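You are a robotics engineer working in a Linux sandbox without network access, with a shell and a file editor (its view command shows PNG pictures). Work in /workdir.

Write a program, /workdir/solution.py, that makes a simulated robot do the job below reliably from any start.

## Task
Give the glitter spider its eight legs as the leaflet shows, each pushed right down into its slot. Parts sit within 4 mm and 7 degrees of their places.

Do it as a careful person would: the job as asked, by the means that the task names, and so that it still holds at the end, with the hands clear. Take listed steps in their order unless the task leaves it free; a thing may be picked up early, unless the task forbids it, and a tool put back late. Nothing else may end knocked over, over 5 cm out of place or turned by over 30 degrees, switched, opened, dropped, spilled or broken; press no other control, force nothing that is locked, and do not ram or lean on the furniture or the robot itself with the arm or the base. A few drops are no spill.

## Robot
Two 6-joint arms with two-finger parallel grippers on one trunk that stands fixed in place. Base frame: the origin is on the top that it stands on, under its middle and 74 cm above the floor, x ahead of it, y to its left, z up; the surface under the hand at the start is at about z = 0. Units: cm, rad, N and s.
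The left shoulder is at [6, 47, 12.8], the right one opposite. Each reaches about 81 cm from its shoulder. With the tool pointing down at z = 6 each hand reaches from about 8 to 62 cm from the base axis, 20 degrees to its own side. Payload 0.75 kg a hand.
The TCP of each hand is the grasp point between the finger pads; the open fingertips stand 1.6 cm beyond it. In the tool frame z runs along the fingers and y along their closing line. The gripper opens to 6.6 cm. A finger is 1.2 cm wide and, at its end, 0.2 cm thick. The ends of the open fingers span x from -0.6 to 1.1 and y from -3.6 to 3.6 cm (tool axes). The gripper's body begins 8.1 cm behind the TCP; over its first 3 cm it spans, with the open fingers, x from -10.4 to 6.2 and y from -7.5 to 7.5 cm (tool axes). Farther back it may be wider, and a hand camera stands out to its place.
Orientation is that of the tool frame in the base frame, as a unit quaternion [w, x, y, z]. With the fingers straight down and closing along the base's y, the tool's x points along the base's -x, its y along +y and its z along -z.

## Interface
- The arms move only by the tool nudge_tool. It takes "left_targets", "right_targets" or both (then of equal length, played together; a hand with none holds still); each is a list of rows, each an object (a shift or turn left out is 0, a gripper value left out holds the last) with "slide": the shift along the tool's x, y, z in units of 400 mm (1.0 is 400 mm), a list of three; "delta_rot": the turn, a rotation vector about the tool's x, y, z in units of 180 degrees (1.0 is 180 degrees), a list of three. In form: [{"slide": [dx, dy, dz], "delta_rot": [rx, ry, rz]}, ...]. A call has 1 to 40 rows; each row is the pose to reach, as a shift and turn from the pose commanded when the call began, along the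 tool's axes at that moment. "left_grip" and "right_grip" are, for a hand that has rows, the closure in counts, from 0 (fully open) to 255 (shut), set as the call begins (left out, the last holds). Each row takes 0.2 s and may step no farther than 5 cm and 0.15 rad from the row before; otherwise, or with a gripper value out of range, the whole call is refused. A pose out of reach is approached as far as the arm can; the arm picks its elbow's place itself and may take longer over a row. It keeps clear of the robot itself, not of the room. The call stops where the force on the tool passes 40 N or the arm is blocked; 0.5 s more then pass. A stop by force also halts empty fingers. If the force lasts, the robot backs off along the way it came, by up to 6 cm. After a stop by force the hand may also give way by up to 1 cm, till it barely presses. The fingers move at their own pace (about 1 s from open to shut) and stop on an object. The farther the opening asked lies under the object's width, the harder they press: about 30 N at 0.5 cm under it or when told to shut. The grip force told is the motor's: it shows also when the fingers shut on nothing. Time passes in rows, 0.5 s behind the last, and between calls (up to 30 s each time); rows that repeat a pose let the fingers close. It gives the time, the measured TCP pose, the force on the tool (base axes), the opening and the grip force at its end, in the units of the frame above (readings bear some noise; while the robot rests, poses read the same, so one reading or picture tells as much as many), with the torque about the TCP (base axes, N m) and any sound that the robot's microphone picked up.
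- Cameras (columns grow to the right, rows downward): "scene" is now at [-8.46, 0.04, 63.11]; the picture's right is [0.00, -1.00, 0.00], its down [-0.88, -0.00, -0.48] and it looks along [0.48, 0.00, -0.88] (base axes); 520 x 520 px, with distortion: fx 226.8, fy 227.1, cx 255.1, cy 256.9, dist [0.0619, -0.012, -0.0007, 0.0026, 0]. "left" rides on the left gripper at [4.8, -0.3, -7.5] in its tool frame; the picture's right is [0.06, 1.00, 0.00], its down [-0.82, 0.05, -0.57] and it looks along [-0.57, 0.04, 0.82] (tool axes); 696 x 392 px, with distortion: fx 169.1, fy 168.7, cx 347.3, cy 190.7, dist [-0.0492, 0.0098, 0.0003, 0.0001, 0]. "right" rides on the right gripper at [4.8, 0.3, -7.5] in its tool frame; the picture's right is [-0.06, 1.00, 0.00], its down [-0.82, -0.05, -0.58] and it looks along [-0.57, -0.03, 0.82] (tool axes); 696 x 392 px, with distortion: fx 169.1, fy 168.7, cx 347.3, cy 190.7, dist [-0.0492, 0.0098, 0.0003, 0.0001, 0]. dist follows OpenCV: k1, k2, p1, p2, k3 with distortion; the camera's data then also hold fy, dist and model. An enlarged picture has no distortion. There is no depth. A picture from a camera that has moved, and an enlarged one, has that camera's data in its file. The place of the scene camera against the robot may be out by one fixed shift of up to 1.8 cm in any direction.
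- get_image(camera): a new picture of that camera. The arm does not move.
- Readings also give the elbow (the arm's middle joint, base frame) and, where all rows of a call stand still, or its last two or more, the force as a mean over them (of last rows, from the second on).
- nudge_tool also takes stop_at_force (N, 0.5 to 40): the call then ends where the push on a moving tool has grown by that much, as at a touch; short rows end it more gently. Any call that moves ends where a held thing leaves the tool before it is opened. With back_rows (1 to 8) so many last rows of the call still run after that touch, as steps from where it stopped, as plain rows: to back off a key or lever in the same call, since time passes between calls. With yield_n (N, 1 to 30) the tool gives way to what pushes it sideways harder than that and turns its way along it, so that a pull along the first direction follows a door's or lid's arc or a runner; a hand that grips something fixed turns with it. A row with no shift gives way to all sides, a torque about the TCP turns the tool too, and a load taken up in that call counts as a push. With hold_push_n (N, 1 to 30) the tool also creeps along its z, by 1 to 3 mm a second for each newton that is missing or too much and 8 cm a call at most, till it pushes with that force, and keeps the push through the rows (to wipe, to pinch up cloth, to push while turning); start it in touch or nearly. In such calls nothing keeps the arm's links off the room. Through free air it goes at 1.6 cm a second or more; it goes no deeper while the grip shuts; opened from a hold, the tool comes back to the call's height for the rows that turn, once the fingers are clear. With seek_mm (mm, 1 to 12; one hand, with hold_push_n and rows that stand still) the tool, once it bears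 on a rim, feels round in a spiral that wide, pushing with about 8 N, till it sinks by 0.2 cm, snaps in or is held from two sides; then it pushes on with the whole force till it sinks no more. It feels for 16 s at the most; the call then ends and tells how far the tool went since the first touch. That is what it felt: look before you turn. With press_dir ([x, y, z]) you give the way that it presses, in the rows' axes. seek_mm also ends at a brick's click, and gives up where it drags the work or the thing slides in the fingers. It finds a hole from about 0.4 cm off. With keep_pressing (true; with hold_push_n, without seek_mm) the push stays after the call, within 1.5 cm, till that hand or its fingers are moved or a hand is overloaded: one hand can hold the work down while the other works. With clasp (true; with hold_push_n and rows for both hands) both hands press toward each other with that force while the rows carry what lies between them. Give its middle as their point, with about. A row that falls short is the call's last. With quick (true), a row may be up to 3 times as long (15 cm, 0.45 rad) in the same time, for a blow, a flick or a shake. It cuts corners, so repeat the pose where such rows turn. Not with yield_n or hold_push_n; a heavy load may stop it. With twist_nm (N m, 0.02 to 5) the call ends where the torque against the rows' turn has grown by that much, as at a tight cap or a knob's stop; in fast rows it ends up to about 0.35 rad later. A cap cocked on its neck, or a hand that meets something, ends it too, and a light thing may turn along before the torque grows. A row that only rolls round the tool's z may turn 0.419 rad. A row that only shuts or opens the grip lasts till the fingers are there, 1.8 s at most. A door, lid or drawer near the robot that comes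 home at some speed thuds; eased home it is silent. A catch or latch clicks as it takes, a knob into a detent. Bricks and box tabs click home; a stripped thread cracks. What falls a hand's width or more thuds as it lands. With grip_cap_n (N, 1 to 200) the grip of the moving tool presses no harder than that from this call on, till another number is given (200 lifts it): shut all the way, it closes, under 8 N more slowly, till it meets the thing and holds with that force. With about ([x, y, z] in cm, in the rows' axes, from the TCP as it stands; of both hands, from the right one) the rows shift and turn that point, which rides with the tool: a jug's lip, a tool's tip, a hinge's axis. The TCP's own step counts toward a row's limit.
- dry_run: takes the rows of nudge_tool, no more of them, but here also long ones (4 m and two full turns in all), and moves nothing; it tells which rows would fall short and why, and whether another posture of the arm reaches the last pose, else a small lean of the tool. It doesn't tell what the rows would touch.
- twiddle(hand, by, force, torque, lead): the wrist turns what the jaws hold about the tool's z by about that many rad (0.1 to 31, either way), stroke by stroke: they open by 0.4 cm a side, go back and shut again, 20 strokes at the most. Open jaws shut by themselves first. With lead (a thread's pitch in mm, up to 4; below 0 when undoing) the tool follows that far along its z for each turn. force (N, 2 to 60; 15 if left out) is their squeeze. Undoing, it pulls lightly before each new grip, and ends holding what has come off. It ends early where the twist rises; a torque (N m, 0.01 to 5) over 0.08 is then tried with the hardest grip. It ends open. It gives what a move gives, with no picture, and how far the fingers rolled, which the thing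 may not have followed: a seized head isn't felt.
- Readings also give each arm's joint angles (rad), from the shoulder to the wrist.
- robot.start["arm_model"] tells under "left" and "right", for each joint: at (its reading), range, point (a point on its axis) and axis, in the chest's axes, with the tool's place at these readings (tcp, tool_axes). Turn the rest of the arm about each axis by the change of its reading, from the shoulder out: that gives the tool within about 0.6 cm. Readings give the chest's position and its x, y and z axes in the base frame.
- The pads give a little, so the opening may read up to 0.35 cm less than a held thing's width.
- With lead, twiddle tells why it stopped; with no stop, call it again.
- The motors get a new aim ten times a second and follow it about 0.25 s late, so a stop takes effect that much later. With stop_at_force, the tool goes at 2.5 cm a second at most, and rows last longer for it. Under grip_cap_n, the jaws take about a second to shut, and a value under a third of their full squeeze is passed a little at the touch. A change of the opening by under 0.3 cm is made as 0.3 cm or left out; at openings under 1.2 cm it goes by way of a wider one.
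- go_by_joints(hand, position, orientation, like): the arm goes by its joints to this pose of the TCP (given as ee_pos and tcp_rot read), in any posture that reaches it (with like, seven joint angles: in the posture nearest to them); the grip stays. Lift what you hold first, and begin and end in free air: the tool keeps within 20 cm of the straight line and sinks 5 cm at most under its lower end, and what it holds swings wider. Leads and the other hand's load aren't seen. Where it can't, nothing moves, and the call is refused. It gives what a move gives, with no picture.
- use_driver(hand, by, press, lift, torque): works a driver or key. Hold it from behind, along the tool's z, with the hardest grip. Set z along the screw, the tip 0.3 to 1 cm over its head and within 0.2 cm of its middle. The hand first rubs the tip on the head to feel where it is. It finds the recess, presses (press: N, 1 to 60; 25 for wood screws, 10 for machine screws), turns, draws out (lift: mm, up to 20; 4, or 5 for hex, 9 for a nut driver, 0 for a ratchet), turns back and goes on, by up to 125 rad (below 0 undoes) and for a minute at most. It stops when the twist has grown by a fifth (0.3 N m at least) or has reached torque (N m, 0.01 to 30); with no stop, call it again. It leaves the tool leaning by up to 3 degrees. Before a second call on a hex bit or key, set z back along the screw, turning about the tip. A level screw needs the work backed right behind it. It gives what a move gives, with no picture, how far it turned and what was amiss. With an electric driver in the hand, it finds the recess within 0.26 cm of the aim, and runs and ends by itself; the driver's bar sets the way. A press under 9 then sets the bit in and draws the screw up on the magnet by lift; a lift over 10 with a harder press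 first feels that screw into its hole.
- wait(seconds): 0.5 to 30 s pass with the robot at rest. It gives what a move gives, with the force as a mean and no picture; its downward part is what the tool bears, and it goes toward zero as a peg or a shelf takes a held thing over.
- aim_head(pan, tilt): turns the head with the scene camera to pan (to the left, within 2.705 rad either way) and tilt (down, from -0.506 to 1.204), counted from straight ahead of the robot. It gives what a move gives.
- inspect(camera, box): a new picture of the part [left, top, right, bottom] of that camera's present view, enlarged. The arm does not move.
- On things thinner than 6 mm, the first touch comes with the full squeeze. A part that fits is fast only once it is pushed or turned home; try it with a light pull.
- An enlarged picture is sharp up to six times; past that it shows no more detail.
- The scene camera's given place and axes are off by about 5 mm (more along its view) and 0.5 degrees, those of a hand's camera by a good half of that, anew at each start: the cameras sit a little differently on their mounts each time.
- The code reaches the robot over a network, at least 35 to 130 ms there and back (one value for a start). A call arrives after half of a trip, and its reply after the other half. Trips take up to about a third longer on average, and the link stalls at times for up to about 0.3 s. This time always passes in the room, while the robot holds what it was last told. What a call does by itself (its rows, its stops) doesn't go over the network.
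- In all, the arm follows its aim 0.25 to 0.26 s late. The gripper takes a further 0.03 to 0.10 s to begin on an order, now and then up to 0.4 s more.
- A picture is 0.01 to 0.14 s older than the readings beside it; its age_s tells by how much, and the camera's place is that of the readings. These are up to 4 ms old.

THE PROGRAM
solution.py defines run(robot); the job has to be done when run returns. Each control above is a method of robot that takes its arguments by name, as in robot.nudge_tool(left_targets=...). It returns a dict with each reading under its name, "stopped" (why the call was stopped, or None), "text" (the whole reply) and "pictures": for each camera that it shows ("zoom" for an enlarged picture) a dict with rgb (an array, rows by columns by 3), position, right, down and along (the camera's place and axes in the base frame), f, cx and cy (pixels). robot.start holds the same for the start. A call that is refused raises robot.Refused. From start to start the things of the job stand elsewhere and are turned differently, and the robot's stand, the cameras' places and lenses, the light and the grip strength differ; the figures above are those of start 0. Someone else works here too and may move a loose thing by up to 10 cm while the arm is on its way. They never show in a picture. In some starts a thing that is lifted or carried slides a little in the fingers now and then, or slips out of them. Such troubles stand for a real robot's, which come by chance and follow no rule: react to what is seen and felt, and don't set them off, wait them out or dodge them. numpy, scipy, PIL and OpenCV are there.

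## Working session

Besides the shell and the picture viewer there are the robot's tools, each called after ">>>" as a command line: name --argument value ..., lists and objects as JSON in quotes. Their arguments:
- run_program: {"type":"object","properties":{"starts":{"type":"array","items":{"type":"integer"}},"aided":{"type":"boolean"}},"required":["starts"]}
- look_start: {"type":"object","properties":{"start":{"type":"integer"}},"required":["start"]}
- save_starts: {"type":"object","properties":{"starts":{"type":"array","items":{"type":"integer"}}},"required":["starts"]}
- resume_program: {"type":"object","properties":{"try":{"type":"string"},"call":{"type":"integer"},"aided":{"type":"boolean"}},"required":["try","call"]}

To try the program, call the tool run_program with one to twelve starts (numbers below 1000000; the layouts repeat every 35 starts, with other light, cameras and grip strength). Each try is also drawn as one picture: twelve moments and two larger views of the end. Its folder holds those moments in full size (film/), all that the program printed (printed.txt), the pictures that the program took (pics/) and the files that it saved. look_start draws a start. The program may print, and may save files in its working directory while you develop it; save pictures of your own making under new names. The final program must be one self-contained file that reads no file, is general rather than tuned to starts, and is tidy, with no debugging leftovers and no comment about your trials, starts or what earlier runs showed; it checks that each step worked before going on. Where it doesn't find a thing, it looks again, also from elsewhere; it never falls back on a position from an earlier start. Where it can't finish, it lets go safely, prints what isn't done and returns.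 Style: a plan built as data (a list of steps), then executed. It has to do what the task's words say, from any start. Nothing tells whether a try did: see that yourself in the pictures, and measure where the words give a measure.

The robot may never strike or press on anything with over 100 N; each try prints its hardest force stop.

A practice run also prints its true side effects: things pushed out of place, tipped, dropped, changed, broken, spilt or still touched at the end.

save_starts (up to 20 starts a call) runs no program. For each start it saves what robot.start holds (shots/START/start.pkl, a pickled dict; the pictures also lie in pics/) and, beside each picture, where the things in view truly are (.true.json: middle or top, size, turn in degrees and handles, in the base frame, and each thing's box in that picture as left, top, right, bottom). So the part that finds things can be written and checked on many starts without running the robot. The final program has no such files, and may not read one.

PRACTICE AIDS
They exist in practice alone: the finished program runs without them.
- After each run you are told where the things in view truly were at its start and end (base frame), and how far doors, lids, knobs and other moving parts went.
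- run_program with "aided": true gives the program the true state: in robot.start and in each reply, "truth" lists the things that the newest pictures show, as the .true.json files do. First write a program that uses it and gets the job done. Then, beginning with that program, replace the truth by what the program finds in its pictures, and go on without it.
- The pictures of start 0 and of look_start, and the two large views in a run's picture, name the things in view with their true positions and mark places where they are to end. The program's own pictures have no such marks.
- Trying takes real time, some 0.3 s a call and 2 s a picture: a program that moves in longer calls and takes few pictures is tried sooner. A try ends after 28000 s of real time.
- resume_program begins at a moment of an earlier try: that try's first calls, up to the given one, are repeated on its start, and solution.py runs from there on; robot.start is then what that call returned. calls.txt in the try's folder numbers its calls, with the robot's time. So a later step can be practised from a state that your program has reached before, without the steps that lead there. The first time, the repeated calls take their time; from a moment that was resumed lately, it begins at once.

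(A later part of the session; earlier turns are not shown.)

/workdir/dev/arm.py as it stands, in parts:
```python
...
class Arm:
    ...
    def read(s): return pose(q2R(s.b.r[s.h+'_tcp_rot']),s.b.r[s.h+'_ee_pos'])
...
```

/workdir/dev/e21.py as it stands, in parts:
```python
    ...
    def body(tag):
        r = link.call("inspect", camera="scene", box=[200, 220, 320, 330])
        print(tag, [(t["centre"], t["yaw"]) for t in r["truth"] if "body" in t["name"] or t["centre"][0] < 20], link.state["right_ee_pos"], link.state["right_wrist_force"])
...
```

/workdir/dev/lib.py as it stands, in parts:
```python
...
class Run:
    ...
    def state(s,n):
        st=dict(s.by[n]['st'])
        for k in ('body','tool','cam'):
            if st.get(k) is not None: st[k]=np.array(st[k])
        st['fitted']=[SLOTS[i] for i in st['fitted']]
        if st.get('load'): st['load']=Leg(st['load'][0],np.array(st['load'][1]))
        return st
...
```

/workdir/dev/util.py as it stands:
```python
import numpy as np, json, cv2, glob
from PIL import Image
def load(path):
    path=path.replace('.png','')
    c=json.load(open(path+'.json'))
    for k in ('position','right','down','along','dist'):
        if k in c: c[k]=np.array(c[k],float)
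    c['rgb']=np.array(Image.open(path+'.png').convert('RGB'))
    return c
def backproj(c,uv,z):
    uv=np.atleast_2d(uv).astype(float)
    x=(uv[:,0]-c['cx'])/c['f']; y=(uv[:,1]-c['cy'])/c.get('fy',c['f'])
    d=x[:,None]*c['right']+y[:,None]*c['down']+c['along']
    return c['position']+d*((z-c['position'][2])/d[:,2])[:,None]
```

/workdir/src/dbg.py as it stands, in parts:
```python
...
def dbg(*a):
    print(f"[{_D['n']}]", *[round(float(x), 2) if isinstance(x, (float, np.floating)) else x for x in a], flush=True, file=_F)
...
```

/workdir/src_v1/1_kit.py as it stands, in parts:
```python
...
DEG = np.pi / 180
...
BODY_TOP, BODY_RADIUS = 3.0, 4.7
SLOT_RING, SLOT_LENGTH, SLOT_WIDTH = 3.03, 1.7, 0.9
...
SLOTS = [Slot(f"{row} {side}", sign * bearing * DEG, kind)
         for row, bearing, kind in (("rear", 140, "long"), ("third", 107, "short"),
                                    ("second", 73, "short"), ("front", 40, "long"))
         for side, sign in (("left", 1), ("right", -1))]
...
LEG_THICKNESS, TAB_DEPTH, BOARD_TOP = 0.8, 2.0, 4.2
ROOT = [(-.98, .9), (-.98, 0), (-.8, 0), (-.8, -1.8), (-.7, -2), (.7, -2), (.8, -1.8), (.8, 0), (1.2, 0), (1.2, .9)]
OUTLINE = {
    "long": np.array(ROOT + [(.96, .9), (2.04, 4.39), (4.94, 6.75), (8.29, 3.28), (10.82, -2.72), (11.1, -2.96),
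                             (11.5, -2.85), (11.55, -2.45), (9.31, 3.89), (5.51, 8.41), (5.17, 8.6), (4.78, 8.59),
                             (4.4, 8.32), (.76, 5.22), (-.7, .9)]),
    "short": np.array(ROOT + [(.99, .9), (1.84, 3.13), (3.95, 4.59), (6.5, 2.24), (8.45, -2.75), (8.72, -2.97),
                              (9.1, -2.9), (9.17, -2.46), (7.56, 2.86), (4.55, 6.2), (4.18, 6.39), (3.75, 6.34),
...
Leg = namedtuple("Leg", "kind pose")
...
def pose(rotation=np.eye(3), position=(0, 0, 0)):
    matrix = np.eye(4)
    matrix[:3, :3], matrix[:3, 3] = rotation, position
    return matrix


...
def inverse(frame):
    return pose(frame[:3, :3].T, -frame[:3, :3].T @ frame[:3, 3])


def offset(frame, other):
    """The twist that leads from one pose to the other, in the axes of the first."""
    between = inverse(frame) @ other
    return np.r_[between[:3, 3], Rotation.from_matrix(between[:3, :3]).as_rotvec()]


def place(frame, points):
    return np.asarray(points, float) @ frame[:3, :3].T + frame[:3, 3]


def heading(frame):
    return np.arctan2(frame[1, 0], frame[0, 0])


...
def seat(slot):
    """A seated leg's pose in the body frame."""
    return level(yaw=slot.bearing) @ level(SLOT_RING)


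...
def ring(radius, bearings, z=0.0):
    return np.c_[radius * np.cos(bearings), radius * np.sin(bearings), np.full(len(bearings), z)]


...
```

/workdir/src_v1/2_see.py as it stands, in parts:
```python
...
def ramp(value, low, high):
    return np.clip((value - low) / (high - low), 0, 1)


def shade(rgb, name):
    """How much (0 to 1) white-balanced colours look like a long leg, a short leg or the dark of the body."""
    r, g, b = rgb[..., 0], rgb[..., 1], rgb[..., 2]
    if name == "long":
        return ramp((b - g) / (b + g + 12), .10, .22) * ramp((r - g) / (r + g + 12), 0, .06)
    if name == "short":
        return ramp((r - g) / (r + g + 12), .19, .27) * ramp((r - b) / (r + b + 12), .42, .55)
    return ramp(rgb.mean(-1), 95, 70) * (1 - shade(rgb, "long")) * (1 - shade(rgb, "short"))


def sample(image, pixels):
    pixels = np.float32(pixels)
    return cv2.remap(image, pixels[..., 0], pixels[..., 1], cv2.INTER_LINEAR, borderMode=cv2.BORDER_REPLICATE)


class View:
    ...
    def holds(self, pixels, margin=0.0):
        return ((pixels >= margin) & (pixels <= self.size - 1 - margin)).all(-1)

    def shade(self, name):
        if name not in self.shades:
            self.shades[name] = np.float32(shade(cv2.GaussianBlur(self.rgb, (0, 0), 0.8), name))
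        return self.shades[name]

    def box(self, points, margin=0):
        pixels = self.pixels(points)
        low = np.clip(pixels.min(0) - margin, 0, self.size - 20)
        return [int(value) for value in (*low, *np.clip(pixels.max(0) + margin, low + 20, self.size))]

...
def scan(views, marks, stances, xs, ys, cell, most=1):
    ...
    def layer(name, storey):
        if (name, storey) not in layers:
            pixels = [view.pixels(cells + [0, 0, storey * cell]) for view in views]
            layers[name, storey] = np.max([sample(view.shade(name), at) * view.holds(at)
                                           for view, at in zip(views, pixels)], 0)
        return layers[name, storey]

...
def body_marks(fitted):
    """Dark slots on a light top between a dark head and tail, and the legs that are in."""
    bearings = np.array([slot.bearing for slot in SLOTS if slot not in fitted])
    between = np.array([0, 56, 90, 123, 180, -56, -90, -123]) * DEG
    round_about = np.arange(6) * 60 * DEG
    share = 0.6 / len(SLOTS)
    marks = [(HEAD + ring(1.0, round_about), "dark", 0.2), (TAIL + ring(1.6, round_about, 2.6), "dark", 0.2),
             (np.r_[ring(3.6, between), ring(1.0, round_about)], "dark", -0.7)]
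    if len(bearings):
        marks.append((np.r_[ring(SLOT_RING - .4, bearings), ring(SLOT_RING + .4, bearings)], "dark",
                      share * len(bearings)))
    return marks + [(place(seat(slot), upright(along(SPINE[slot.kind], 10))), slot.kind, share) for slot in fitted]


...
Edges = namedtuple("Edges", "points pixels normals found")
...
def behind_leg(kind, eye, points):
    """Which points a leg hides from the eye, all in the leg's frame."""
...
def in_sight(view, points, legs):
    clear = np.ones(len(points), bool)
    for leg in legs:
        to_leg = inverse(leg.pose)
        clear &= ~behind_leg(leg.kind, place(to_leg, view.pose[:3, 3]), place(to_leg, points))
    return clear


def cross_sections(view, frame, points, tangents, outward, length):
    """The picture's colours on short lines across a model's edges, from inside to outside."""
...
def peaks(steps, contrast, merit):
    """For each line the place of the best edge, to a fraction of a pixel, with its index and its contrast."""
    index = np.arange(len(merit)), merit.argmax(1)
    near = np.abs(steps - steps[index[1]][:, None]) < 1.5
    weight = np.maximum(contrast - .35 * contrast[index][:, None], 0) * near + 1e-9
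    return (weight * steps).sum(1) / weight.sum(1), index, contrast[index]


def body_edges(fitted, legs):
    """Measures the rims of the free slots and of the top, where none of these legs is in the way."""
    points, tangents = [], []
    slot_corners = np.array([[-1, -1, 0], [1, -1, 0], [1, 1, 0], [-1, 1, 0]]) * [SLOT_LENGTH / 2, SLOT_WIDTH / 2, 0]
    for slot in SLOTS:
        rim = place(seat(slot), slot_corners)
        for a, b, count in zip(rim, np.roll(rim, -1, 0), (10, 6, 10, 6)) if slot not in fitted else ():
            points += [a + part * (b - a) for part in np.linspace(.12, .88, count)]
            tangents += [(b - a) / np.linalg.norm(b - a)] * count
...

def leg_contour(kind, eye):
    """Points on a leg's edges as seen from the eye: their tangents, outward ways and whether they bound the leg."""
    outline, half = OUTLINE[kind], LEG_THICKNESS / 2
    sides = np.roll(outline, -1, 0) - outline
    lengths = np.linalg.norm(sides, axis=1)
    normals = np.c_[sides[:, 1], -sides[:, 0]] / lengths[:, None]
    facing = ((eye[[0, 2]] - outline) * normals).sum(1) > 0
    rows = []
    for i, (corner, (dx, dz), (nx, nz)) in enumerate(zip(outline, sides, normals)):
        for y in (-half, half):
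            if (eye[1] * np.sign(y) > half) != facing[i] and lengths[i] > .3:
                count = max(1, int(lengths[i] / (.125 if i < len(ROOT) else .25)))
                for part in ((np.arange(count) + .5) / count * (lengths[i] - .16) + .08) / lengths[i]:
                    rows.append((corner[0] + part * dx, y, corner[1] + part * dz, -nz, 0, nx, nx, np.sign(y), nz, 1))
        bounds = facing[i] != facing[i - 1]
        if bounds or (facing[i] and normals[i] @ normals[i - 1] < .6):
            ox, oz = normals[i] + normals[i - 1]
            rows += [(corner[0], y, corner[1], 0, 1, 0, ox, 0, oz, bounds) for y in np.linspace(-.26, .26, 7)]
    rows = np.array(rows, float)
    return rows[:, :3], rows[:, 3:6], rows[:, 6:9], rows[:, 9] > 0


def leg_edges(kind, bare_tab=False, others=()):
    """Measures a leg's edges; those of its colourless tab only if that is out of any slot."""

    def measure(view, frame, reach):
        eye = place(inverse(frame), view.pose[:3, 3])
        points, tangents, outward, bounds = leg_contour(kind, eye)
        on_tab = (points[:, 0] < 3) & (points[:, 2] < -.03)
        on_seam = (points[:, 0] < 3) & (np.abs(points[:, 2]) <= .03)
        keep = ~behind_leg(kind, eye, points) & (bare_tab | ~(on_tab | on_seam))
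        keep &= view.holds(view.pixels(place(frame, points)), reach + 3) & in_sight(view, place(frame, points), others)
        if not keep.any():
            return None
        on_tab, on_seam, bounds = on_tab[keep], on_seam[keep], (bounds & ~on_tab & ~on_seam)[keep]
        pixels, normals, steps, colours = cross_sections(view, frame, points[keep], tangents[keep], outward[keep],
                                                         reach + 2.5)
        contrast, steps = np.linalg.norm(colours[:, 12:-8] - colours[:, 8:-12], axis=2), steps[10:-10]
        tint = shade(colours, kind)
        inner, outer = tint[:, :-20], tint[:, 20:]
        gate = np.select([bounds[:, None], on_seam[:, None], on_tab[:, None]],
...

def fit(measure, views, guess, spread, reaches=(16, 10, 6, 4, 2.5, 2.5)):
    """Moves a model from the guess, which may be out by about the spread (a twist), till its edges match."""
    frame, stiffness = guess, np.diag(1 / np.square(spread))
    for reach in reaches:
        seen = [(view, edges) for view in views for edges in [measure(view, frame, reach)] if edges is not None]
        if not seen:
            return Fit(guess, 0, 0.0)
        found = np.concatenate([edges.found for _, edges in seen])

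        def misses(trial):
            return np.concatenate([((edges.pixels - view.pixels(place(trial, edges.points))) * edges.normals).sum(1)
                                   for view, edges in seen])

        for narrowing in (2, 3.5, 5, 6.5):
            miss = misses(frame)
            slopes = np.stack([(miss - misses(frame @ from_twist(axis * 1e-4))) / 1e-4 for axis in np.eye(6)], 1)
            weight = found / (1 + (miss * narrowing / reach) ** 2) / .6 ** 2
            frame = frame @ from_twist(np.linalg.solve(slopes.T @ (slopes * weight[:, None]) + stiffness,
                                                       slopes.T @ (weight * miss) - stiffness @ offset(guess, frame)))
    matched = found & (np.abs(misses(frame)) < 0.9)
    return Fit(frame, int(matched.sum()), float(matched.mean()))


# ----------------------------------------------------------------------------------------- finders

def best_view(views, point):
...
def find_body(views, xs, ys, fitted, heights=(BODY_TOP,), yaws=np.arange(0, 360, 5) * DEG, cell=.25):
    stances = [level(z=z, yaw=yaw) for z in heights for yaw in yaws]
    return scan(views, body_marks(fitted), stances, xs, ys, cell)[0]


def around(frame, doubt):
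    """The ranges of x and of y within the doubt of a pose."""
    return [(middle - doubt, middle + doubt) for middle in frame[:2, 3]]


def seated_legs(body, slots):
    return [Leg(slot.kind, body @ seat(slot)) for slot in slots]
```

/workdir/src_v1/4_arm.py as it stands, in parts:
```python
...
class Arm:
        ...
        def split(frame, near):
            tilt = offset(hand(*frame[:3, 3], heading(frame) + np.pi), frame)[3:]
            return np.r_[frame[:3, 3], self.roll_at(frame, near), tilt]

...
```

View /tmp/m.png

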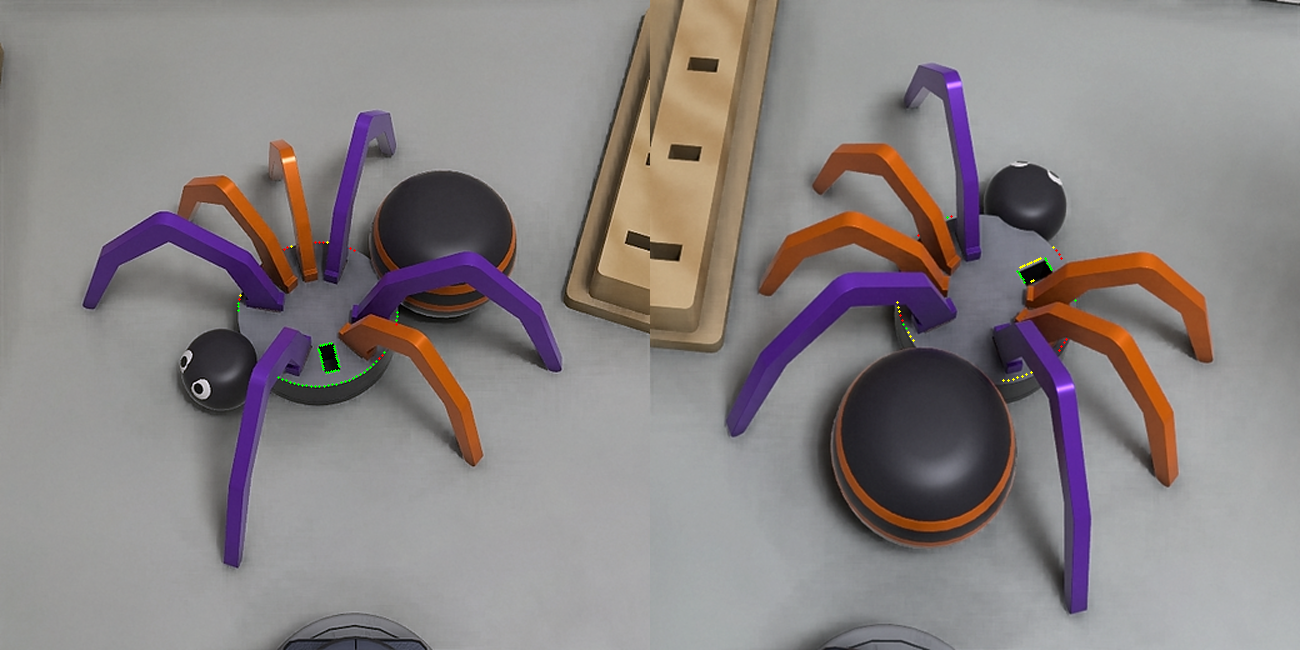

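```bash
cd /workdir && python3 - <<'E'
p='src/2_see.py'; s=open(p).read()

# --- hole layer
s=s.replace('''    if name == "short":
        return ramp((r - g) / (r + g + 12), .19, .27) * ramp((r - b) / (r + b + 12), .42, .55)
    return ramp(rgb.mean(-1), 95, 70) * (1 - shade(rgb, "long")) * (1 - shade(rgb, "short"))
''','''    if name == "short":
        return ramp((r - g) / (r + g + 12), .19, .27) * ramp((r - b) / (r + b + 12), .42, .55)
    plain = (1 - shade(rgb, "long")) * (1 - shade(rgb, "short"))
    return plain * ramp(rgb.mean(-1), 95, 70) if name == "dark" else plain
''')
s=s.replace('''    """How much (0 to 1) white-balanced colours look like a long leg, a short leg or the dark of the body."""''',
'''    """How much (0 to 1) white-balanced colours look "long" or "short" (a leg's), "plain" (neither) or "dark"."""''')
s=s.replace('''    def box(self, points, margin=0):''','''    def layer(self, name, cells, cell):
        """A shade on a level grid of cells; "hole" is what is narrow and much darker than its surroundings."""
        pixels = self.pixels(cells)
        if name != "hole":
            return sample(self.shade(name), pixels) * self.holds(pixels)
        grey = sample(self.rgb.mean(2), pixels) + 5
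        surroundings = cv2.morphologyEx(grey, cv2.MORPH_CLOSE, np.ones((2 * int(.8 / cell) + 1,) * 2))
        return np.float32(ramp(grey / surroundings, .75, .55)) * self.layer("plain", cells, cell)

    def box(self, points, margin=0):''')
s=s.replace('''            pixels = [view.pixels(cells + [0, 0, storey * cell]) for view in views]
            layers[name, storey] = np.max([sample(view.shade(name), at) * view.holds(at)
                                           for view, at in zip(views, pixels)], 0)
''','''            layers[name, storey] = np.max([view.layer(name, cells + [0, 0, storey * cell], cell) for view in views], 0)
''')
s=s.replace('''    """Dark slots on a light top between a dark head and tail, and the legs that are in."""''','''    """The free slots in the top between the dark head and tail, and the legs that are in."""''')
s=s.replace('''             (np.r_[ring(3.6, between), ring(1.0, round_about)], "dark", -0.7)]''','''             (np.r_[ring(3.6, between), ring(1.0, round_about)], "hole", -0.7)]''')
s=s.replace('''ring(SLOT_RING + .4, bearings)], "dark",''','''ring(SLOT_RING + .4, bearings)], "hole",''')

# --- body edges: either polarity on the rim
old=s[s.index("def body_edges("):s.index("def leg_contour(")]
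new='''def body_edges(fitted, held=()):
    """Measures the rims of the free slots and of the top, where no fitted or held leg is in the way."""
    points, tangents = [], []
    slot_corners = np.array([[-1, -1, 0], [1, -1, 0], [1, 1, 0], [-1, 1, 0]]) * [SLOT_LENGTH / 2, SLOT_WIDTH / 2, 0]
    for slot in SLOTS:
        rim = place(seat(slot), slot_corners)
        for a, b, count in zip(rim, np.roll(rim, -1, 0), (10, 6, 10, 6)) if slot not in fitted else ():
            points += [a + part * (b - a) for part in np.linspace(.12, .88, count)]
            tangents += [(b - a) / np.linalg.norm(b - a)] * count
    bearings = np.r_[32:150:3, 212:330:3] * DEG
    on_rim = np.arange(len(points) + len(bearings)) >= len(points)
    points = np.array(points + list(ring(BODY_RADIUS, bearings)))
    tangents = np.array(tangents + list(ring(1, bearings + np.pi / 2)))
    inward = np.cross([0, 0, 1], tangents)

    def measure(view, frame, reach):
        keep = view.holds(view.pixels(place(frame, points)), reach + 2)
        for aside in (.08, -.12):
            keep &= in_sight(view, place(frame, points + aside * inward), seated_legs(frame, fitted) + list(held))
        if not keep.any():
            return None
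        pixels, normals, steps, colours = cross_sections(view, frame, points[keep], tangents[keep], inward[keep],
                                                         reach + 1)
        grey = np.log(colours.mean(2) + 30)
        contrast = grey[:, :-4] - grey[:, 4:]
        contrast = np.where(on_rim[keep, None], np.abs(contrast), contrast)
        shift, _, strength = peaks(steps[2:-2], contrast, contrast * np.exp(-.5 * (steps[2:-2] / reach) ** 2))
        return Edges(points[keep], pixels + shift[:, None] * normals, normals, strength > .045)

    return measure


'''
s=s.replace(old,new)

old=s[s.index("def leg_contour("):s.index("def fit(")]
new='''def leg_contour(kind, eye):
    """Points on a leg's edges as seen from the eye: their tangents, outward ways and whether they bound its colour.

    A face that is seen at a flat angle mirrors its surroundings, so there the crease before it is taken instead.
    """
    outline, half = OUTLINE[kind], LEG_THICKNESS / 2
    sides = np.roll(outline, -1, 0) - outline
    lengths = np.linalg.norm(sides, axis=1)
    normals = np.c_[sides[:, 1], -sides[:, 0]] / lengths[:, None]
    facing = ((eye[[0, 2]] - outline) * normals).sum(1) > 0
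    distances = np.linalg.norm(eye[[0, 2]] - outline - sides / 2, axis=1)
    rows = []
    for i, (corner, (dx, dz), (nx, nz)) in enumerate(zip(outline, sides, normals)):
        for y in (-half, half):
            slant = (eye[1] * np.sign(y) - half) / distances[i]
            if (slant > .2) != facing[i] and lengths[i] > .3:
                count = max(1, int(lengths[i] / (.125 if i < len(ROOT) else .25)))
                outward = (nx, np.sign(y), nz) if not 0 < slant <= .2 else (0, np.sign(y), 0)
                for part in ((np.arange(count) + .5) / count * (lengths[i] - .16) + .08) / lengths[i]:
                    rows.append((corner[0] + part * dx, y, corner[1] + part * dz, -nz, 0, nx, *outward,
                                 not .01 < slant <= .2))
        bounds = facing[i] != facing[i - 1]
        if bounds or (facing[i] and normals[i] @ normals[i - 1] < .6):
            ox, oz = normals[i] + normals[i - 1]
            rows += [(corner[0], y, corner[1], 0, 1, 0, ox, 0, oz, bounds) for y in np.linspace(-.26, .26, 7)]
    rows = np.array(rows, float)
    return rows[:, :3], rows[:, 3:6], rows[:, 6:9], rows[:, 9] > 0


def leg_edges(kind, bare_tab=False, others=()):
    """Measures a leg's edges; those of its colourless tab only if that is out of any slot.

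    Others are legs that may hide it, posed in its own frame.
    """

    def measure(view, frame, reach):
        eye = place(inverse(frame), view.pose[:3, 3])
        points, tangents, outward, bounds = leg_contour(kind, eye)
        on_tab = (points[:, 0] < 3) & (points[:, 2] < -.03)
        on_seam = (points[:, 0] < 3) & (np.abs(points[:, 2]) <= .03)
        keep = ~behind_leg(kind, eye, points) & (bare_tab | ~(on_tab | on_seam))
        keep &= view.holds(view.pixels(place(frame, points)), reach + 3)
        keep &= in_sight(view, place(frame, points), [Leg(leg.kind, frame @ leg.pose) for leg in others])
        if not keep.any():
            return None
        on_tab, on_seam, bounds = on_tab[keep], on_seam[keep], (bounds & ~on_tab & ~on_seam)[keep]
        pixels, normals, steps, colours = cross_sections(view, frame, points[keep], tangents[keep], outward[keep],
                                                         reach + 2.5)
        contrast, steps = np.linalg.norm(colours[:, 12:-8] - colours[:, 8:-12], axis=2), steps[10:-10]
        tint = shade(colours, kind)
        inner, outer = tint[:, :-20], tint[:, 20:]
        gate = np.select([bounds[:, None], on_seam[:, None], on_tab[:, None]],
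                         [inner * (1 - outer), np.abs(inner - outer), (1 - inner) * (1 - outer)], inner)
        shift, index, strength = peaks(steps, contrast, contrast * gate * np.exp(-.7 * (steps / reach) ** 2))
        found = (gate[index] > .4) & (strength > 6) & (bounds | on_seam | (reach < 5))
        return Edges(points[keep], pixels + shift[:, None] * normals, normals, found)

    return measure


def seat_edges(slot, fitted):
    """Measures the leg in this slot, among the other fitted ones."""
    return leg_edges(slot.kind, others=seated_legs(inverse(seat(slot)), [other for other in fitted if other != slot]))


def spider_edges(fitted):
    """Measures the body and its fitted legs as one thing."""
    parts = [(body_edges(fitted), np.eye(4))] + [(seat_edges(slot, fitted), seat(slot)) for slot in fitted]

    def measure(view, frame, reach):
        seen = [edges._replace(points=place(where, edges.points)) for part, where in parts
                for edges in [part(view, frame @ where, reach)] if edges is not None]
        return Edges(*map(np.concatenate, zip(*seen))) if seen else None

    return measure


'''
s=s.replace(old,new)
s=s.replace("/ (1 + (miss * narrowing / reach) ** 2) / .6 ** 2","/ (1 + (miss * narrowing / reach) ** 2) / (.24 * reach) ** 2")
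s=s.replace('''# ----------------------------------------------------------------------------------------- finders
''','''def best_fit(measure, views, guesses, *arguments):
    return max((fit(measure, views, guess, *arguments) for guess in guesses), key=lambda match: match.count)


# ----------------------------------------------------------------------------------------- finders
''')
open(p,'w').write(s)
E
cd dev && cat > c5.py <<'E'
from lib import *
import re
for s in (1,2,3,4,5,6):
    R=Run(f'014_start{s}'); out=[]
    for line in open(R.d+'/dbg.txt'):
        m=re.match(r'\[(\d+)\] sight body (\S+) (\d+) (\S+) \[(.*)\]',line)
        if not m: continue
        n,doubt,c0,s0=int(m[1]),float(m[2]),int(m[3]),float(m[4]); o0=np.array(m[5].split(),float)
        if doubt in (4,1.5,.3) or (s==4 and n>45) or (s==2 and n>240): continue
        st=R.state(n); v=R.view(n); held=[Leg(st['load'].kind,st['tool']@st['load'].pose)] if st.get('load') else []
        g=st['body']; gs=[g]; t=time.time(); sc=0
        if doubt>=1:
            yaws = heading(g) + np.arange(-5, 5.1) * doubt * DEG
            sc,h=find_body([v], *around(g, doubt), st['fitted'], (g[2,3],), yaws, .15); gs.append(h)
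        loose=max(doubt,.2); tilt=.02 if doubt>=1 else .01
        fs=[fit(body_edges(st['fitted'],held),[v],x,(loose, loose, .15, tilt, tilt, .05 * loose)) for x in gs]
        f=max(fs,key=lambda f:f.count); o=offset(g,f.pose)*U
        if s0<.6 or f.share<.7 or np.abs(o-o0).max()>.6 or fs[-1].count<.8*f.count: print(s,n,doubt,len(st['fitted']),f'old {c0} {s0} new',[x.count for x in fs],f'{f.share:.2f} sc {sc:.2f}',np.round(o,1),np.round(o0,1) if s0>.6 else '')
        out.append(f.share)
    print(s,len(out),np.round(np.percentile(out,[0,10,50]),2))
E
python3 c5.py
```

```text
1 22 2.0 0 old 309 0.92 new [224, 224] 0.67 sc 0.78 [ 0.  -1.1  1.5  0.2 -0.5  0.2] [-0.5 -1.1  0.6  0.3  0.3  0.2]
1 108 1.0 0 old 279 0.85 new [261, 262] 0.80 sc 0.70 [ 0.4 -0.6  1.1  1.2  0.3 -0. ] [ 0.4 -0.5  0.5  0.2 -0.1  0.1]
1 132 1.0 1 old 248 0.83 new [237, 237] 0.79 sc 0.70 [-0.   0.3  0.6  1.   0.3 -0.1] [-0.1  0.4 -0.1 -0.2 -0.1  0.1]
1 157 3.0 1 old 295 0.99 new [280, 280] 0.94 sc 0.82 [-2.8 -3.3 -0.2  0.4  0.  -0.6] [-2.8 -3.2 -0.6 -0.4 -0.3 -0.5]
1 159 1.0 1 old 268 0.96 new [268, 267] 0.96 sc 0.72 [ 1.1 -0.8  1.   1.2  0.9 -0.1] [ 1.  -0.8  0.4  0.4  0.1  0. ]
1 164 0.2 1 old 260 0.94 new [254] 0.92 sc 0.00 [ 0.6  0.2  0.6  0.9  0.7 -0. ] [0.6 0.2 0.1 0.2 0.1 0.1]
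1 184 1.0 2 old 253 0.96 new [238, 237] 0.90 sc 0.64 [-0.4 -0.4  0.3  0.8  1.1 -0.2] [-0.4 -0.3 -0.2 -0.1  0.1 -0. ]
1 214 3.0 2 old 205 0.81 new [209, 208] 0.82 sc 0.88 [-3.1 -2.1  0.5  1.  -0.3 -0.4] [-3.2 -2.   0.  -0.3 -0.2 -0.4]
1 244 1.0 3 old 14 0.06 new [16, 196] 0.86 sc 0.81 [-2.8 10.8  0.3 -0.3 -0.3  5.9] 
1 269 3.0 3 old 216 0.95 new [204, 204] 0.89 sc 0.81 [ 2.9  3.6  0.8  0.9  1.2 -0.2] [ 2.9  3.7  0.1  0.   0.2 -0.2]
1 271 1.0 3 old 202 0.94 new [202, 204] 0.95 sc 0.82 [-0.1 -0.4  1.2  1.1  1.   0.2] [-0.1 -0.4  0.6  0.4  0.1  0.1]
1 292 1.0 4 old 177 0.92 new [168, 169] 0.88 sc 0.77 [-1.9 -2.  -0.5  0.4  0.8 -1.4] [-1.9 -1.9 -0.9 -0.4 -0.2 -1.5]
1 318 3.0 4 old 144 0.76 new [185, 185] 0.97 sc 0.81 [-3.2 -2.6  0.5  0.7  1.  -0.4] [-3.2 -2.5 -0.2 -0.4  0.3 -0.4]
1 320 1.0 4 old 12 0.07 new [158, 161] 0.88 sc 0.69 [ 0.6 -1.   0.9  0.6 -0.   0.2] 
1 328 3.0 4 old 143 0.76 new [174, 174] 0.92 sc 0.80 [-2.9 -2.8  0.4  0.4  1.1 -0.3] [-2.9 -2.7 -0.  -0.5  0.5 -0.4]
1 330 1.0 4 old 15 0.08 new [164, 164] 0.90 sc 0.70 [ 0.4 -0.9  0.9  0.7 -0.1  0.1] 
1 338 3.0 4 old 142 0.75 new [181, 181] 0.95 sc 0.81 [-2.8 -2.6  0.4  0.8  1.1 -0.2] [-2.8 -2.5 -0.1 -0.2  0.8 -0.3]
1 340 1.0 4 old 5 0.03 new [161, 163] 0.88 sc 0.70 [ 0.7 -0.5  0.9  0.4 -0.4  0.1] 
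1 350 1.0 4 old 163 0.9 new [169, 169] 0.94 sc 0.68 [ 1.  -0.2  1.4  0.7  0.9  0. ] [ 1.  -0.2  0.9  0.2 -0.1 -0. ]
1 378 1.0 5 old 128 0.83 new [141, 140] 0.92 sc 0.67 [-0.5  0.1  0.3  0.6  0.8 -0.1] [-0.4  0.1 -0.3 -0.   0.1  0. ]
1 403 3.0 5 old 115 0.74 new [150, 150] 0.97 sc 0.72 [-2.8 -3.4  0.4  1.3  0.7 -0.2] [-2.8 -3.4 -0.9 -0.2  0.2 -0.2]
1 405 1.0 5 old 104 0.7 new [143, 143] 0.95 sc 0.59 [ 0.4 -0.5  1.7  1.2  0.4  0.1] [ 0.3 -0.4  1.2  0.3  0.2  0. ]
1 429 1.0 6 old 19 0.17 new [108, 108] 0.93 sc 0.53 [ 0.5 -1.3  0.2  0.7 -0.1 -1.1] 
1 453 3.0 6 old 86 0.72 new [101, 101] 0.86 sc 0.66 [ 2.9  3.5  1.1  1.6  0.7 -0.3] [ 2.9  3.5 -0.4  0.1  0.1 -0.1]
1 455 1.0 6 old 65 0.69 new [82, 84] 0.88 sc 0.53 [-0.7 -0.4  1.7  1.9  0.4  0.1] [-0.7 -0.2  0.9  0.3 -0.1  0.2]
1 483 1.0 7 old 45 0.56 new [68, 70] 0.90 sc 0.45 [-0.1 -2.4  0.4  1.  -0.5 -2.1] 
1 35 [0.67 0.82 0.9 ]
2 96 1.0 0 old 284 0.88 new [224, 225] 0.70 sc 0.73 [-0.1  1.3  1.5  0.3 -1.6  0.1] [-0.   1.3  0.8 -0.6 -0.4  0.1]
2 101 0.2 0 old 256 0.82 new [207] 0.66 sc 0.00 [-0.1  0.3  0.7  0.8 -0.6  0.2] [0.1 0.3 0.1 0.1 0.1 0.1]
2 117 1.0 1 old 243 0.81 new [202, 193] 0.67 sc 0.66 [ 0.  -0.2  0.2  0.5 -0.8  0.1] [ 0.1 -0.2 -0.2 -0.2 -0.1 -0.1]
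2 142 3.0 1 old 294 0.98 new [297, 297] 0.99 sc 0.81 [-1.6 -5.9 -0.7 -1.1 -0.3  0.4] [-1.6 -6.  -1.1  0.1 -0.1  0.4]
2 144 1.0 1 old 256 0.91 new [277, 278] 0.99 sc 0.67 [ 0.2  1.1  1.3 -0.7  0.4 -0.2] [ 0.1  1.1  0.6 -0.6 -0.5 -0.2]
2 149 0.2 1 old 265 0.96 new [271] 0.99 sc 0.00 [-0.2  0.   1.  -0.1  0.4  0. ] [-0.2  0.   0.1  0.1 -0.2 -0. ]
2 169 1.0 2 old 237 0.9 new [260, 260] 0.99 sc 0.68 [ 0.1 -0.   0.7 -0.3  1.  -0. ] [ 0.1 -0.  -0.2 -0.1  0.1 -0.1]
2 194 3.0 2 old 237 0.9 new [191, 192] 0.73 sc 0.89 [ 2.   4.7  0.6 -1.   1.1 -0.1] [ 2.1  4.8 -0.2  0.4 -0.3 -0.1]
2 196 1.0 2 old 214 0.85 new [163, 161] 0.64 sc 0.85 [ 0.   1.1  1.9 -0.4  0.7  0.2] [ 0.2  1.2  0.7 -0.5 -0.2  0.2]
2 201 0.2 2 old 145 0.79 new [137] 0.75 sc 0.00 [-0.9  1.3  0.7 -0.2  0.4  0.3] [-0.9  1.4  0.1  0.1  0.5  0.3]
2 12 [0.64 0.66 0.75]
3 115 1.0 1 old 286 0.95 new [292, 291] 0.97 sc 0.64 [-0.8 -0.4  0.4 -0.4  0.7  0.2] [-0.8 -0.4  0.1  0.2 -0.2  0.1]
3 144 3.0 1 old 279 0.93 new [266, 267] 0.89 sc 0.87 [ 1.1  0.9 -0.5 -0.1  0.4  0.1] [ 1.1  0.8 -0.5  0.6  0.3  0.2]
3 170 1.0 2 old 213 0.81 new [198, 199] 0.76 sc 0.66 [-0.2 -1.   0.6 -0.3  0.1  0. ] [-0.3 -1.   0.1  0.7 -0.1 -0.1]
3 195 3.0 2 old 256 0.97 new [242, 242] 0.92 sc 0.88 [ 1.4  0.5 -0.1 -0.1  1.1  0.4] [ 1.3  0.5 -0.6  0.5  0.3  0.3]
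3 197 1.0 2 old 235 0.95 new [240, 239] 0.97 sc 0.84 [ 0.4  0.1  1.2 -0.9  1.1  0. ] [ 0.4  0.1  0.7 -0.5  0.  -0. ]
3 202 0.2 2 old 215 0.93 new [212] 0.93 sc 0.00 [ 0.6  0.   0.8 -0.5  0.9  0.2] [ 0.5 -0.   0.4 -0.2 -0.   0.1]
3 220 1.0 3 old 217 0.95 new [26, 208] 0.92 sc 0.74 [-2.8  7.9  0.4 -0.3  1.   4.8] [-2.9  7.9 -0.2  0.2 -0.1  4.8]
3 250 3.0 3 old 201 0.89 new [226, 226] 1.00 sc 0.74 [-2.  -1.2  0.5 -0.7  0.4  0.1] [-2.1 -1.3 -0.1  1.1  0.1  0.1]
3 252 1.0 3 old 15 0.07 new [209, 207] 0.98 sc 0.76 [ 1.6  1.3  0.3 -1.5  0.2 -0.2] 
3 260 3.0 3 old 201 0.89 new [225, 225] 1.00 sc 0.74 [-1.9 -1.   0.3 -0.8  0.3  0. ] [-2.  -1.  -0.3  1.   0.3 -0. ]
3 262 1.0 3 old 11 0.05 new [204, 204] 0.95 sc 0.73 [ 1.2  1.3  0.7 -1.3  0.1 -0.1] 
3 270 3.0 3 old 201 0.89 new [226, 226] 1.00 sc 0.75 [-1.8 -1.   0.5 -0.7  0.3  0.1] [-1.8 -1.1 -0.1  0.7  0.2 -0. ]
3 272 1.0 3 old 170 0.79 new [201, 200] 0.93 sc 0.73 [ 1.3  1.2  0.6 -1.1  0.  -0.1] [ 1.2  1.1  0.4 -0.5 -0.1 -0.1]
3 295 1.0 4 old 128 0.84 new [153, 153] 1.00 sc 0.64 [-0.6 -4.9 -0.  -0.5 -0.1 -2.4] [-0.6 -4.9 -0.4 -0.1 -0.9 -2.5]
3 320 3.0 4 old 181 0.95 new [188, 188] 0.98 sc 0.77 [1.7 0.4 0.3 0.2 1.5 0.2] [ 1.7  0.4 -0.5  0.7  0.4  0.2]
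3 322 1.0 4 old 166 0.94 new [172, 173] 0.98 sc 0.72 [ 0.  -0.2  1.  -1.3  1.3  0.1] [ 0.  -0.3  0.4 -0.6  0.3  0.1]
3 345 1.0 5 old 142 0.92 new [123, 120] 0.80 sc 0.61 [-0.8  5.2  0.5 -0.7  0.7  3.6] [-0.9  5.2 -0.3  0.3  0.   3.5]
3 370 3.0 5 old 132 0.85 new [153, 153] 0.99 sc 0.66 [-1.9 -1.   0.5 -0.4  0.5  0.1] [-2.  -1.1 -0.1  0.8 -0.4  0.1]
3 372 1.0 5 old 111 0.81 new [132, 131] 0.98 sc 0.52 [ 1.3  1.5  0.8 -1.4  0.8 -0.3] [ 1.2  1.4  0.2 -0.8 -0.3 -0.2]
3 377 0.2 5 old 96 0.77 new [117] 0.94 sc 0.00 [ 0.7  0.8  0.3 -0.6  0.8 -0. ] [ 0.7  0.7 -0.4 -0.   0.1  0.1]
3 394 1.0 6 old 3 0.03 new [118, 118] 0.99 sc 0.53 [-0.7 -4.6  0.9 -0.5  0.8 -2.9] 
3 418 3.0 6 old 99 0.83 new [108, 108] 0.92 sc 0.66 [ 1.5 -0.2  0.9  0.9  1.1  0.8] [ 1.5  0.1 -0.4  0.6  0.2  0.3]
3 420 1.0 6 old 12 0.12 new [84, 84] 0.90 sc 0.53 [ 0.4 -0.5  1.4 -0.1  1.5  0.6] 
3 428 3.0 6 old 99 0.85 new [107, 107] 0.92 sc 0.65 [1.5 0.  1.  0.8 1.4 0.9] [ 1.5  0.3 -0.3  0.7  0.1  0.4]
3 430 1.0 6 old 86 0.82 new [95, 95] 0.90 sc 0.54 [ 0.1 -0.4  1.  -0.3  1.5  0.4] [ 0.1 -0.1  0.3 -0.5  0.4  0.1]
3 452 1.0 7 old 45 0.6 new [32, 64] 0.83 sc 0.40 [-0.5  4.1  0.4  0.6 -0.1  3.5] 
3 477 3.0 7 old 62 0.74 new [79, 79] 0.94 sc 0.61 [-2.2 -0.6  1.1  0.2  0.6  0.6] [-1.9 -0.4 -0.5  0.3  0.   0. ]
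3 479 1.0 7 old 8 0.11 new [63, 63] 0.95 sc 0.51 [ 1.   0.8  1.6 -0.   0.1  0.3] 
3 37 [0.75 0.85 0.94]
4 22 2.0 0 old 15 0.04 new [26, 27] 0.08 sc 0.26 [ -5.7 -18.3   0.6   0.2  -0.7   8.4] 
4 32 2.0 0 old 27 0.08 new [232, 232] 0.69 sc 0.78 [ 0.1 -0.1  1.4  0.  -0.3 -0.2] 
4 42 2.0 0 old 24 0.07 new [223, 222] 0.66 sc 0.78 [-0.1  0.1  1.3  0.1 -0.4 -0.2] 
4 3 [0.08 0.2  0.66]
5 151 3.0 1 old 272 0.91 new [277, 277] 0.92 sc 0.91 [-1.1  6.1 -0.4 -0.  -0.2 -0. ] [-1.2  6.1 -0.7  0.7  0.5 -0.1]
5 153 1.0 1 old 217 0.77 new [239, 238] 0.85 sc 0.69 [ 0.7 -0.   1.5 -1.6  0.1  0.3] [ 0.6 -0.1  0.7 -1.3 -0.4  0.2]
5 178 1.0 2 old 200 0.76 new [205, 207] 0.79 sc 0.67 [-0.4 -0.   0.6 -0.3  0.9  0. ] [-0.4 -0.1  0.1  0.6  0.6 -0. ]
5 203 3.0 2 old 259 0.98 new [255, 253] 0.97 sc 0.90 [-1.3  6.3 -0.7  0.1  1.   0.1] [-1.4  6.2 -1.1  0.4  0.3  0. ]
5 205 1.0 2 old 235 0.96 new [233, 234] 0.96 sc 0.82 [ 0.6 -0.6  1.4 -1.   1.2  0.1] [ 0.6 -0.6  0.9 -0.5  0.1  0. ]
5 210 0.2 2 old 215 0.93 new [217] 0.94 sc 0.00 [ 0.2 -0.3  0.6 -0.4  0.8  0.1] [ 0.2 -0.4  0.2 -0.1 -0.1  0.1]
5 229 1.0 3 old 218 0.96 new [25, 218] 0.96 sc 0.76 [-2.4  7.9  0.3 -0.   0.8  4.5] [-2.4  7.9 -0.1  0.2 -0.1  4.4]
5 286 1.0 3 old 205 0.95 new [198, 197] 0.92 sc 0.75 [ 0.4 -0.8  1.4 -0.8  0.8  0. ] [ 0.3 -0.9  1.2 -0.6  0.1 -0. ]
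5 351 3.0 3 old 10 0.05 new [13, 12] 0.11 sc 0.33 [ 1.9 -2.5 -0.1  0.  -0.   3.6] 
5 20 [0.11 0.84 0.94]
6 22 2.0 0 old 272 0.85 new [196, 196] 0.61 sc 0.78 [-0.4  0.4 -0.3  0.5 -0.2 -0.1] [-0.5  0.4 -0.3 -0.2 -0.  -0. ]
6 115 1.0 1 old 235 0.79 new [236, 235] 0.79 sc 0.69 [ 0.  -0.   0.3  0.2  0.4  0.1] [ 0.   0.1 -0.1  0.  -0.3 -0. ]
6 140 3.0 1 old 246 0.82 new [167, 167] 0.56 sc 0.82 [ 0.4 -2.   0.3  0.5 -0.2 -0. ] [ 0.2 -2.  -0.3  0.7  0.1  0. ]
6 142 1.0 1 old 218 0.74 new [187, 187] 0.64 sc 0.73 [-0.1  0.1  1.1  0.  -1.6 -0.1] [-0.1  0.2  0.6 -0.9 -0.3 -0.1]
6 147 0.2 1 old 200 0.72 new [170] 0.62 sc 0.00 [-0.3 -0.2  0.7 -0.1  0.5  0.1] [-0.4 -0.1  0.1 -0.4  0.1 -0. ]
6 165 1.0 2 old 20 0.08 new [154, 155] 0.59 sc 0.68 [ 0.5  0.8  0.2 -0.1  0.3  0. ] 
6 190 3.0 2 old 234 0.89 new [165, 164] 0.63 sc 0.81 [ 0.5 -2.1 -0.2 -0.   1.5 -0. ] [ 0.3 -2.2 -0.4  0.5  0.  -0.1]
6 192 1.0 2 old 218 0.88 new [161, 158] 0.65 sc 0.78 [-0.5  0.3  1.3 -0.4  0.9  0.1] [-0.6  0.2  1.1 -0.1  0.4  0. ]
6 197 0.2 2 old 181 0.81 new [152] 0.68 sc 0.00 [-0.2 -0.5  0.5 -0.1  0.4  0. ] [-0.3 -0.5  0.4 -0.   0.1 -0.1]
6 215 1.0 3 old 191 0.84 new [145, 144] 0.64 sc 0.67 [ 0.3  2.3 -0.1  0.5  0.3  1.1] [ 0.2  2.3 -0.2  0.5 -0.3  1.1]
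6 245 3.0 3 old 183 0.8 new [176, 175] 0.77 sc 0.75 [-0.3  1.1  0.3 -0.3  1.4 -0. ] [-0.5  1.2 -0.9  0.6  0.3 -0.1]
6 247 1.0 3 old 165 0.8 new [182, 183] 0.88 sc 0.67 [ 0.4  0.5  1.6 -0.8  0.5  0.1] [ 0.4  0.5  1.  -0.4 -0.   0.1]
6 275 3.0 3 old 156 0.74 new [138, 139] 0.66 sc 0.67 [-0.  -1.6 -0.4  0.6  0.8 -0.7] [-0.  -1.6 -0.7  0.3 -0.3 -0.8]
6 277 1.0 3 old 151 0.8 new [159, 159] 0.85 sc 0.69 [ 0.1  0.4  0.8 -0.6  0.3 -0. ] [0.1 0.4 0.5 0.  0.1 0. ]
6 329 3.0 4 old 164 0.86 new [123, 122] 0.64 sc 0.60 [ 0.  -2.1  0.2  1.1  1.4  0.2] [ 0.2 -1.9 -0.5  0.5  0.8 -0.1]
6 331 1.0 4 old 141 0.82 new [94, 90] 0.55 sc 0.60 [-0.5 -0.4  1.2 -0.1  1.1  0.4] [-0.5 -0.2  1.  -0.2  0.3  0. ]
6 336 0.2 4 old 126 0.76 new [112] 0.68 sc 0.00 [-0.3 -0.1  0.8 -0.2  0.6  0.2] [-0.3 -0.   0.6  0.1 -0.1 -0. ]
6 353 1.0 5 old 123 0.81 new [92, 90] 0.60 sc 0.53 [-0.3  3.5 -0.7  0.3  0.4  3. ] [-0.1  3.7 -0.8  0.3 -0.2  2.4]
6 382 3.0 5 old 118 0.76 new [109, 109] 0.70 sc 0.59 [0.5 1.8 0.7 0.8 2.  0.1] [0.3 1.9 0.  0.8 0.1 0. ]
6 384 1.0 5 old 12 0.09 new [100, 100] 0.76 sc 0.51 [ 0.1  0.6  1.  -0.3  0.8 -0.1] 
6 420 3.0 5 old 127 0.86 new [123, 124] 0.84 sc 0.64 [ 0.4  1.4 -0.3  1.2  1.2  0.3] [ 0.4  1.6 -0.5  0.4  0.8 -0. ]
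6 422 1.0 5 old 108 0.77 new [111, 111] 0.79 sc 0.49 [-0.9  0.8  1.5  0.1  1.2  0.1] [-0.9  1.   1.2  0.2  0.4  0. ]
6 427 0.2 5 old 73 0.68 new [72] 0.66 sc 0.00 [ 0.1  0.  -0.1  0.1 -0.3  0.2] [ 0.1  0.1 -0.1 -0.3 -0.4  0.1]
6 449 3.0 5 old 5 0.04 new [10, 22] 0.17 sc 0.53 [ 28.3 -17.2   2.8  -0.6  -1.3   2.8] 
6 30 [0.17 0.59 0.68]
```

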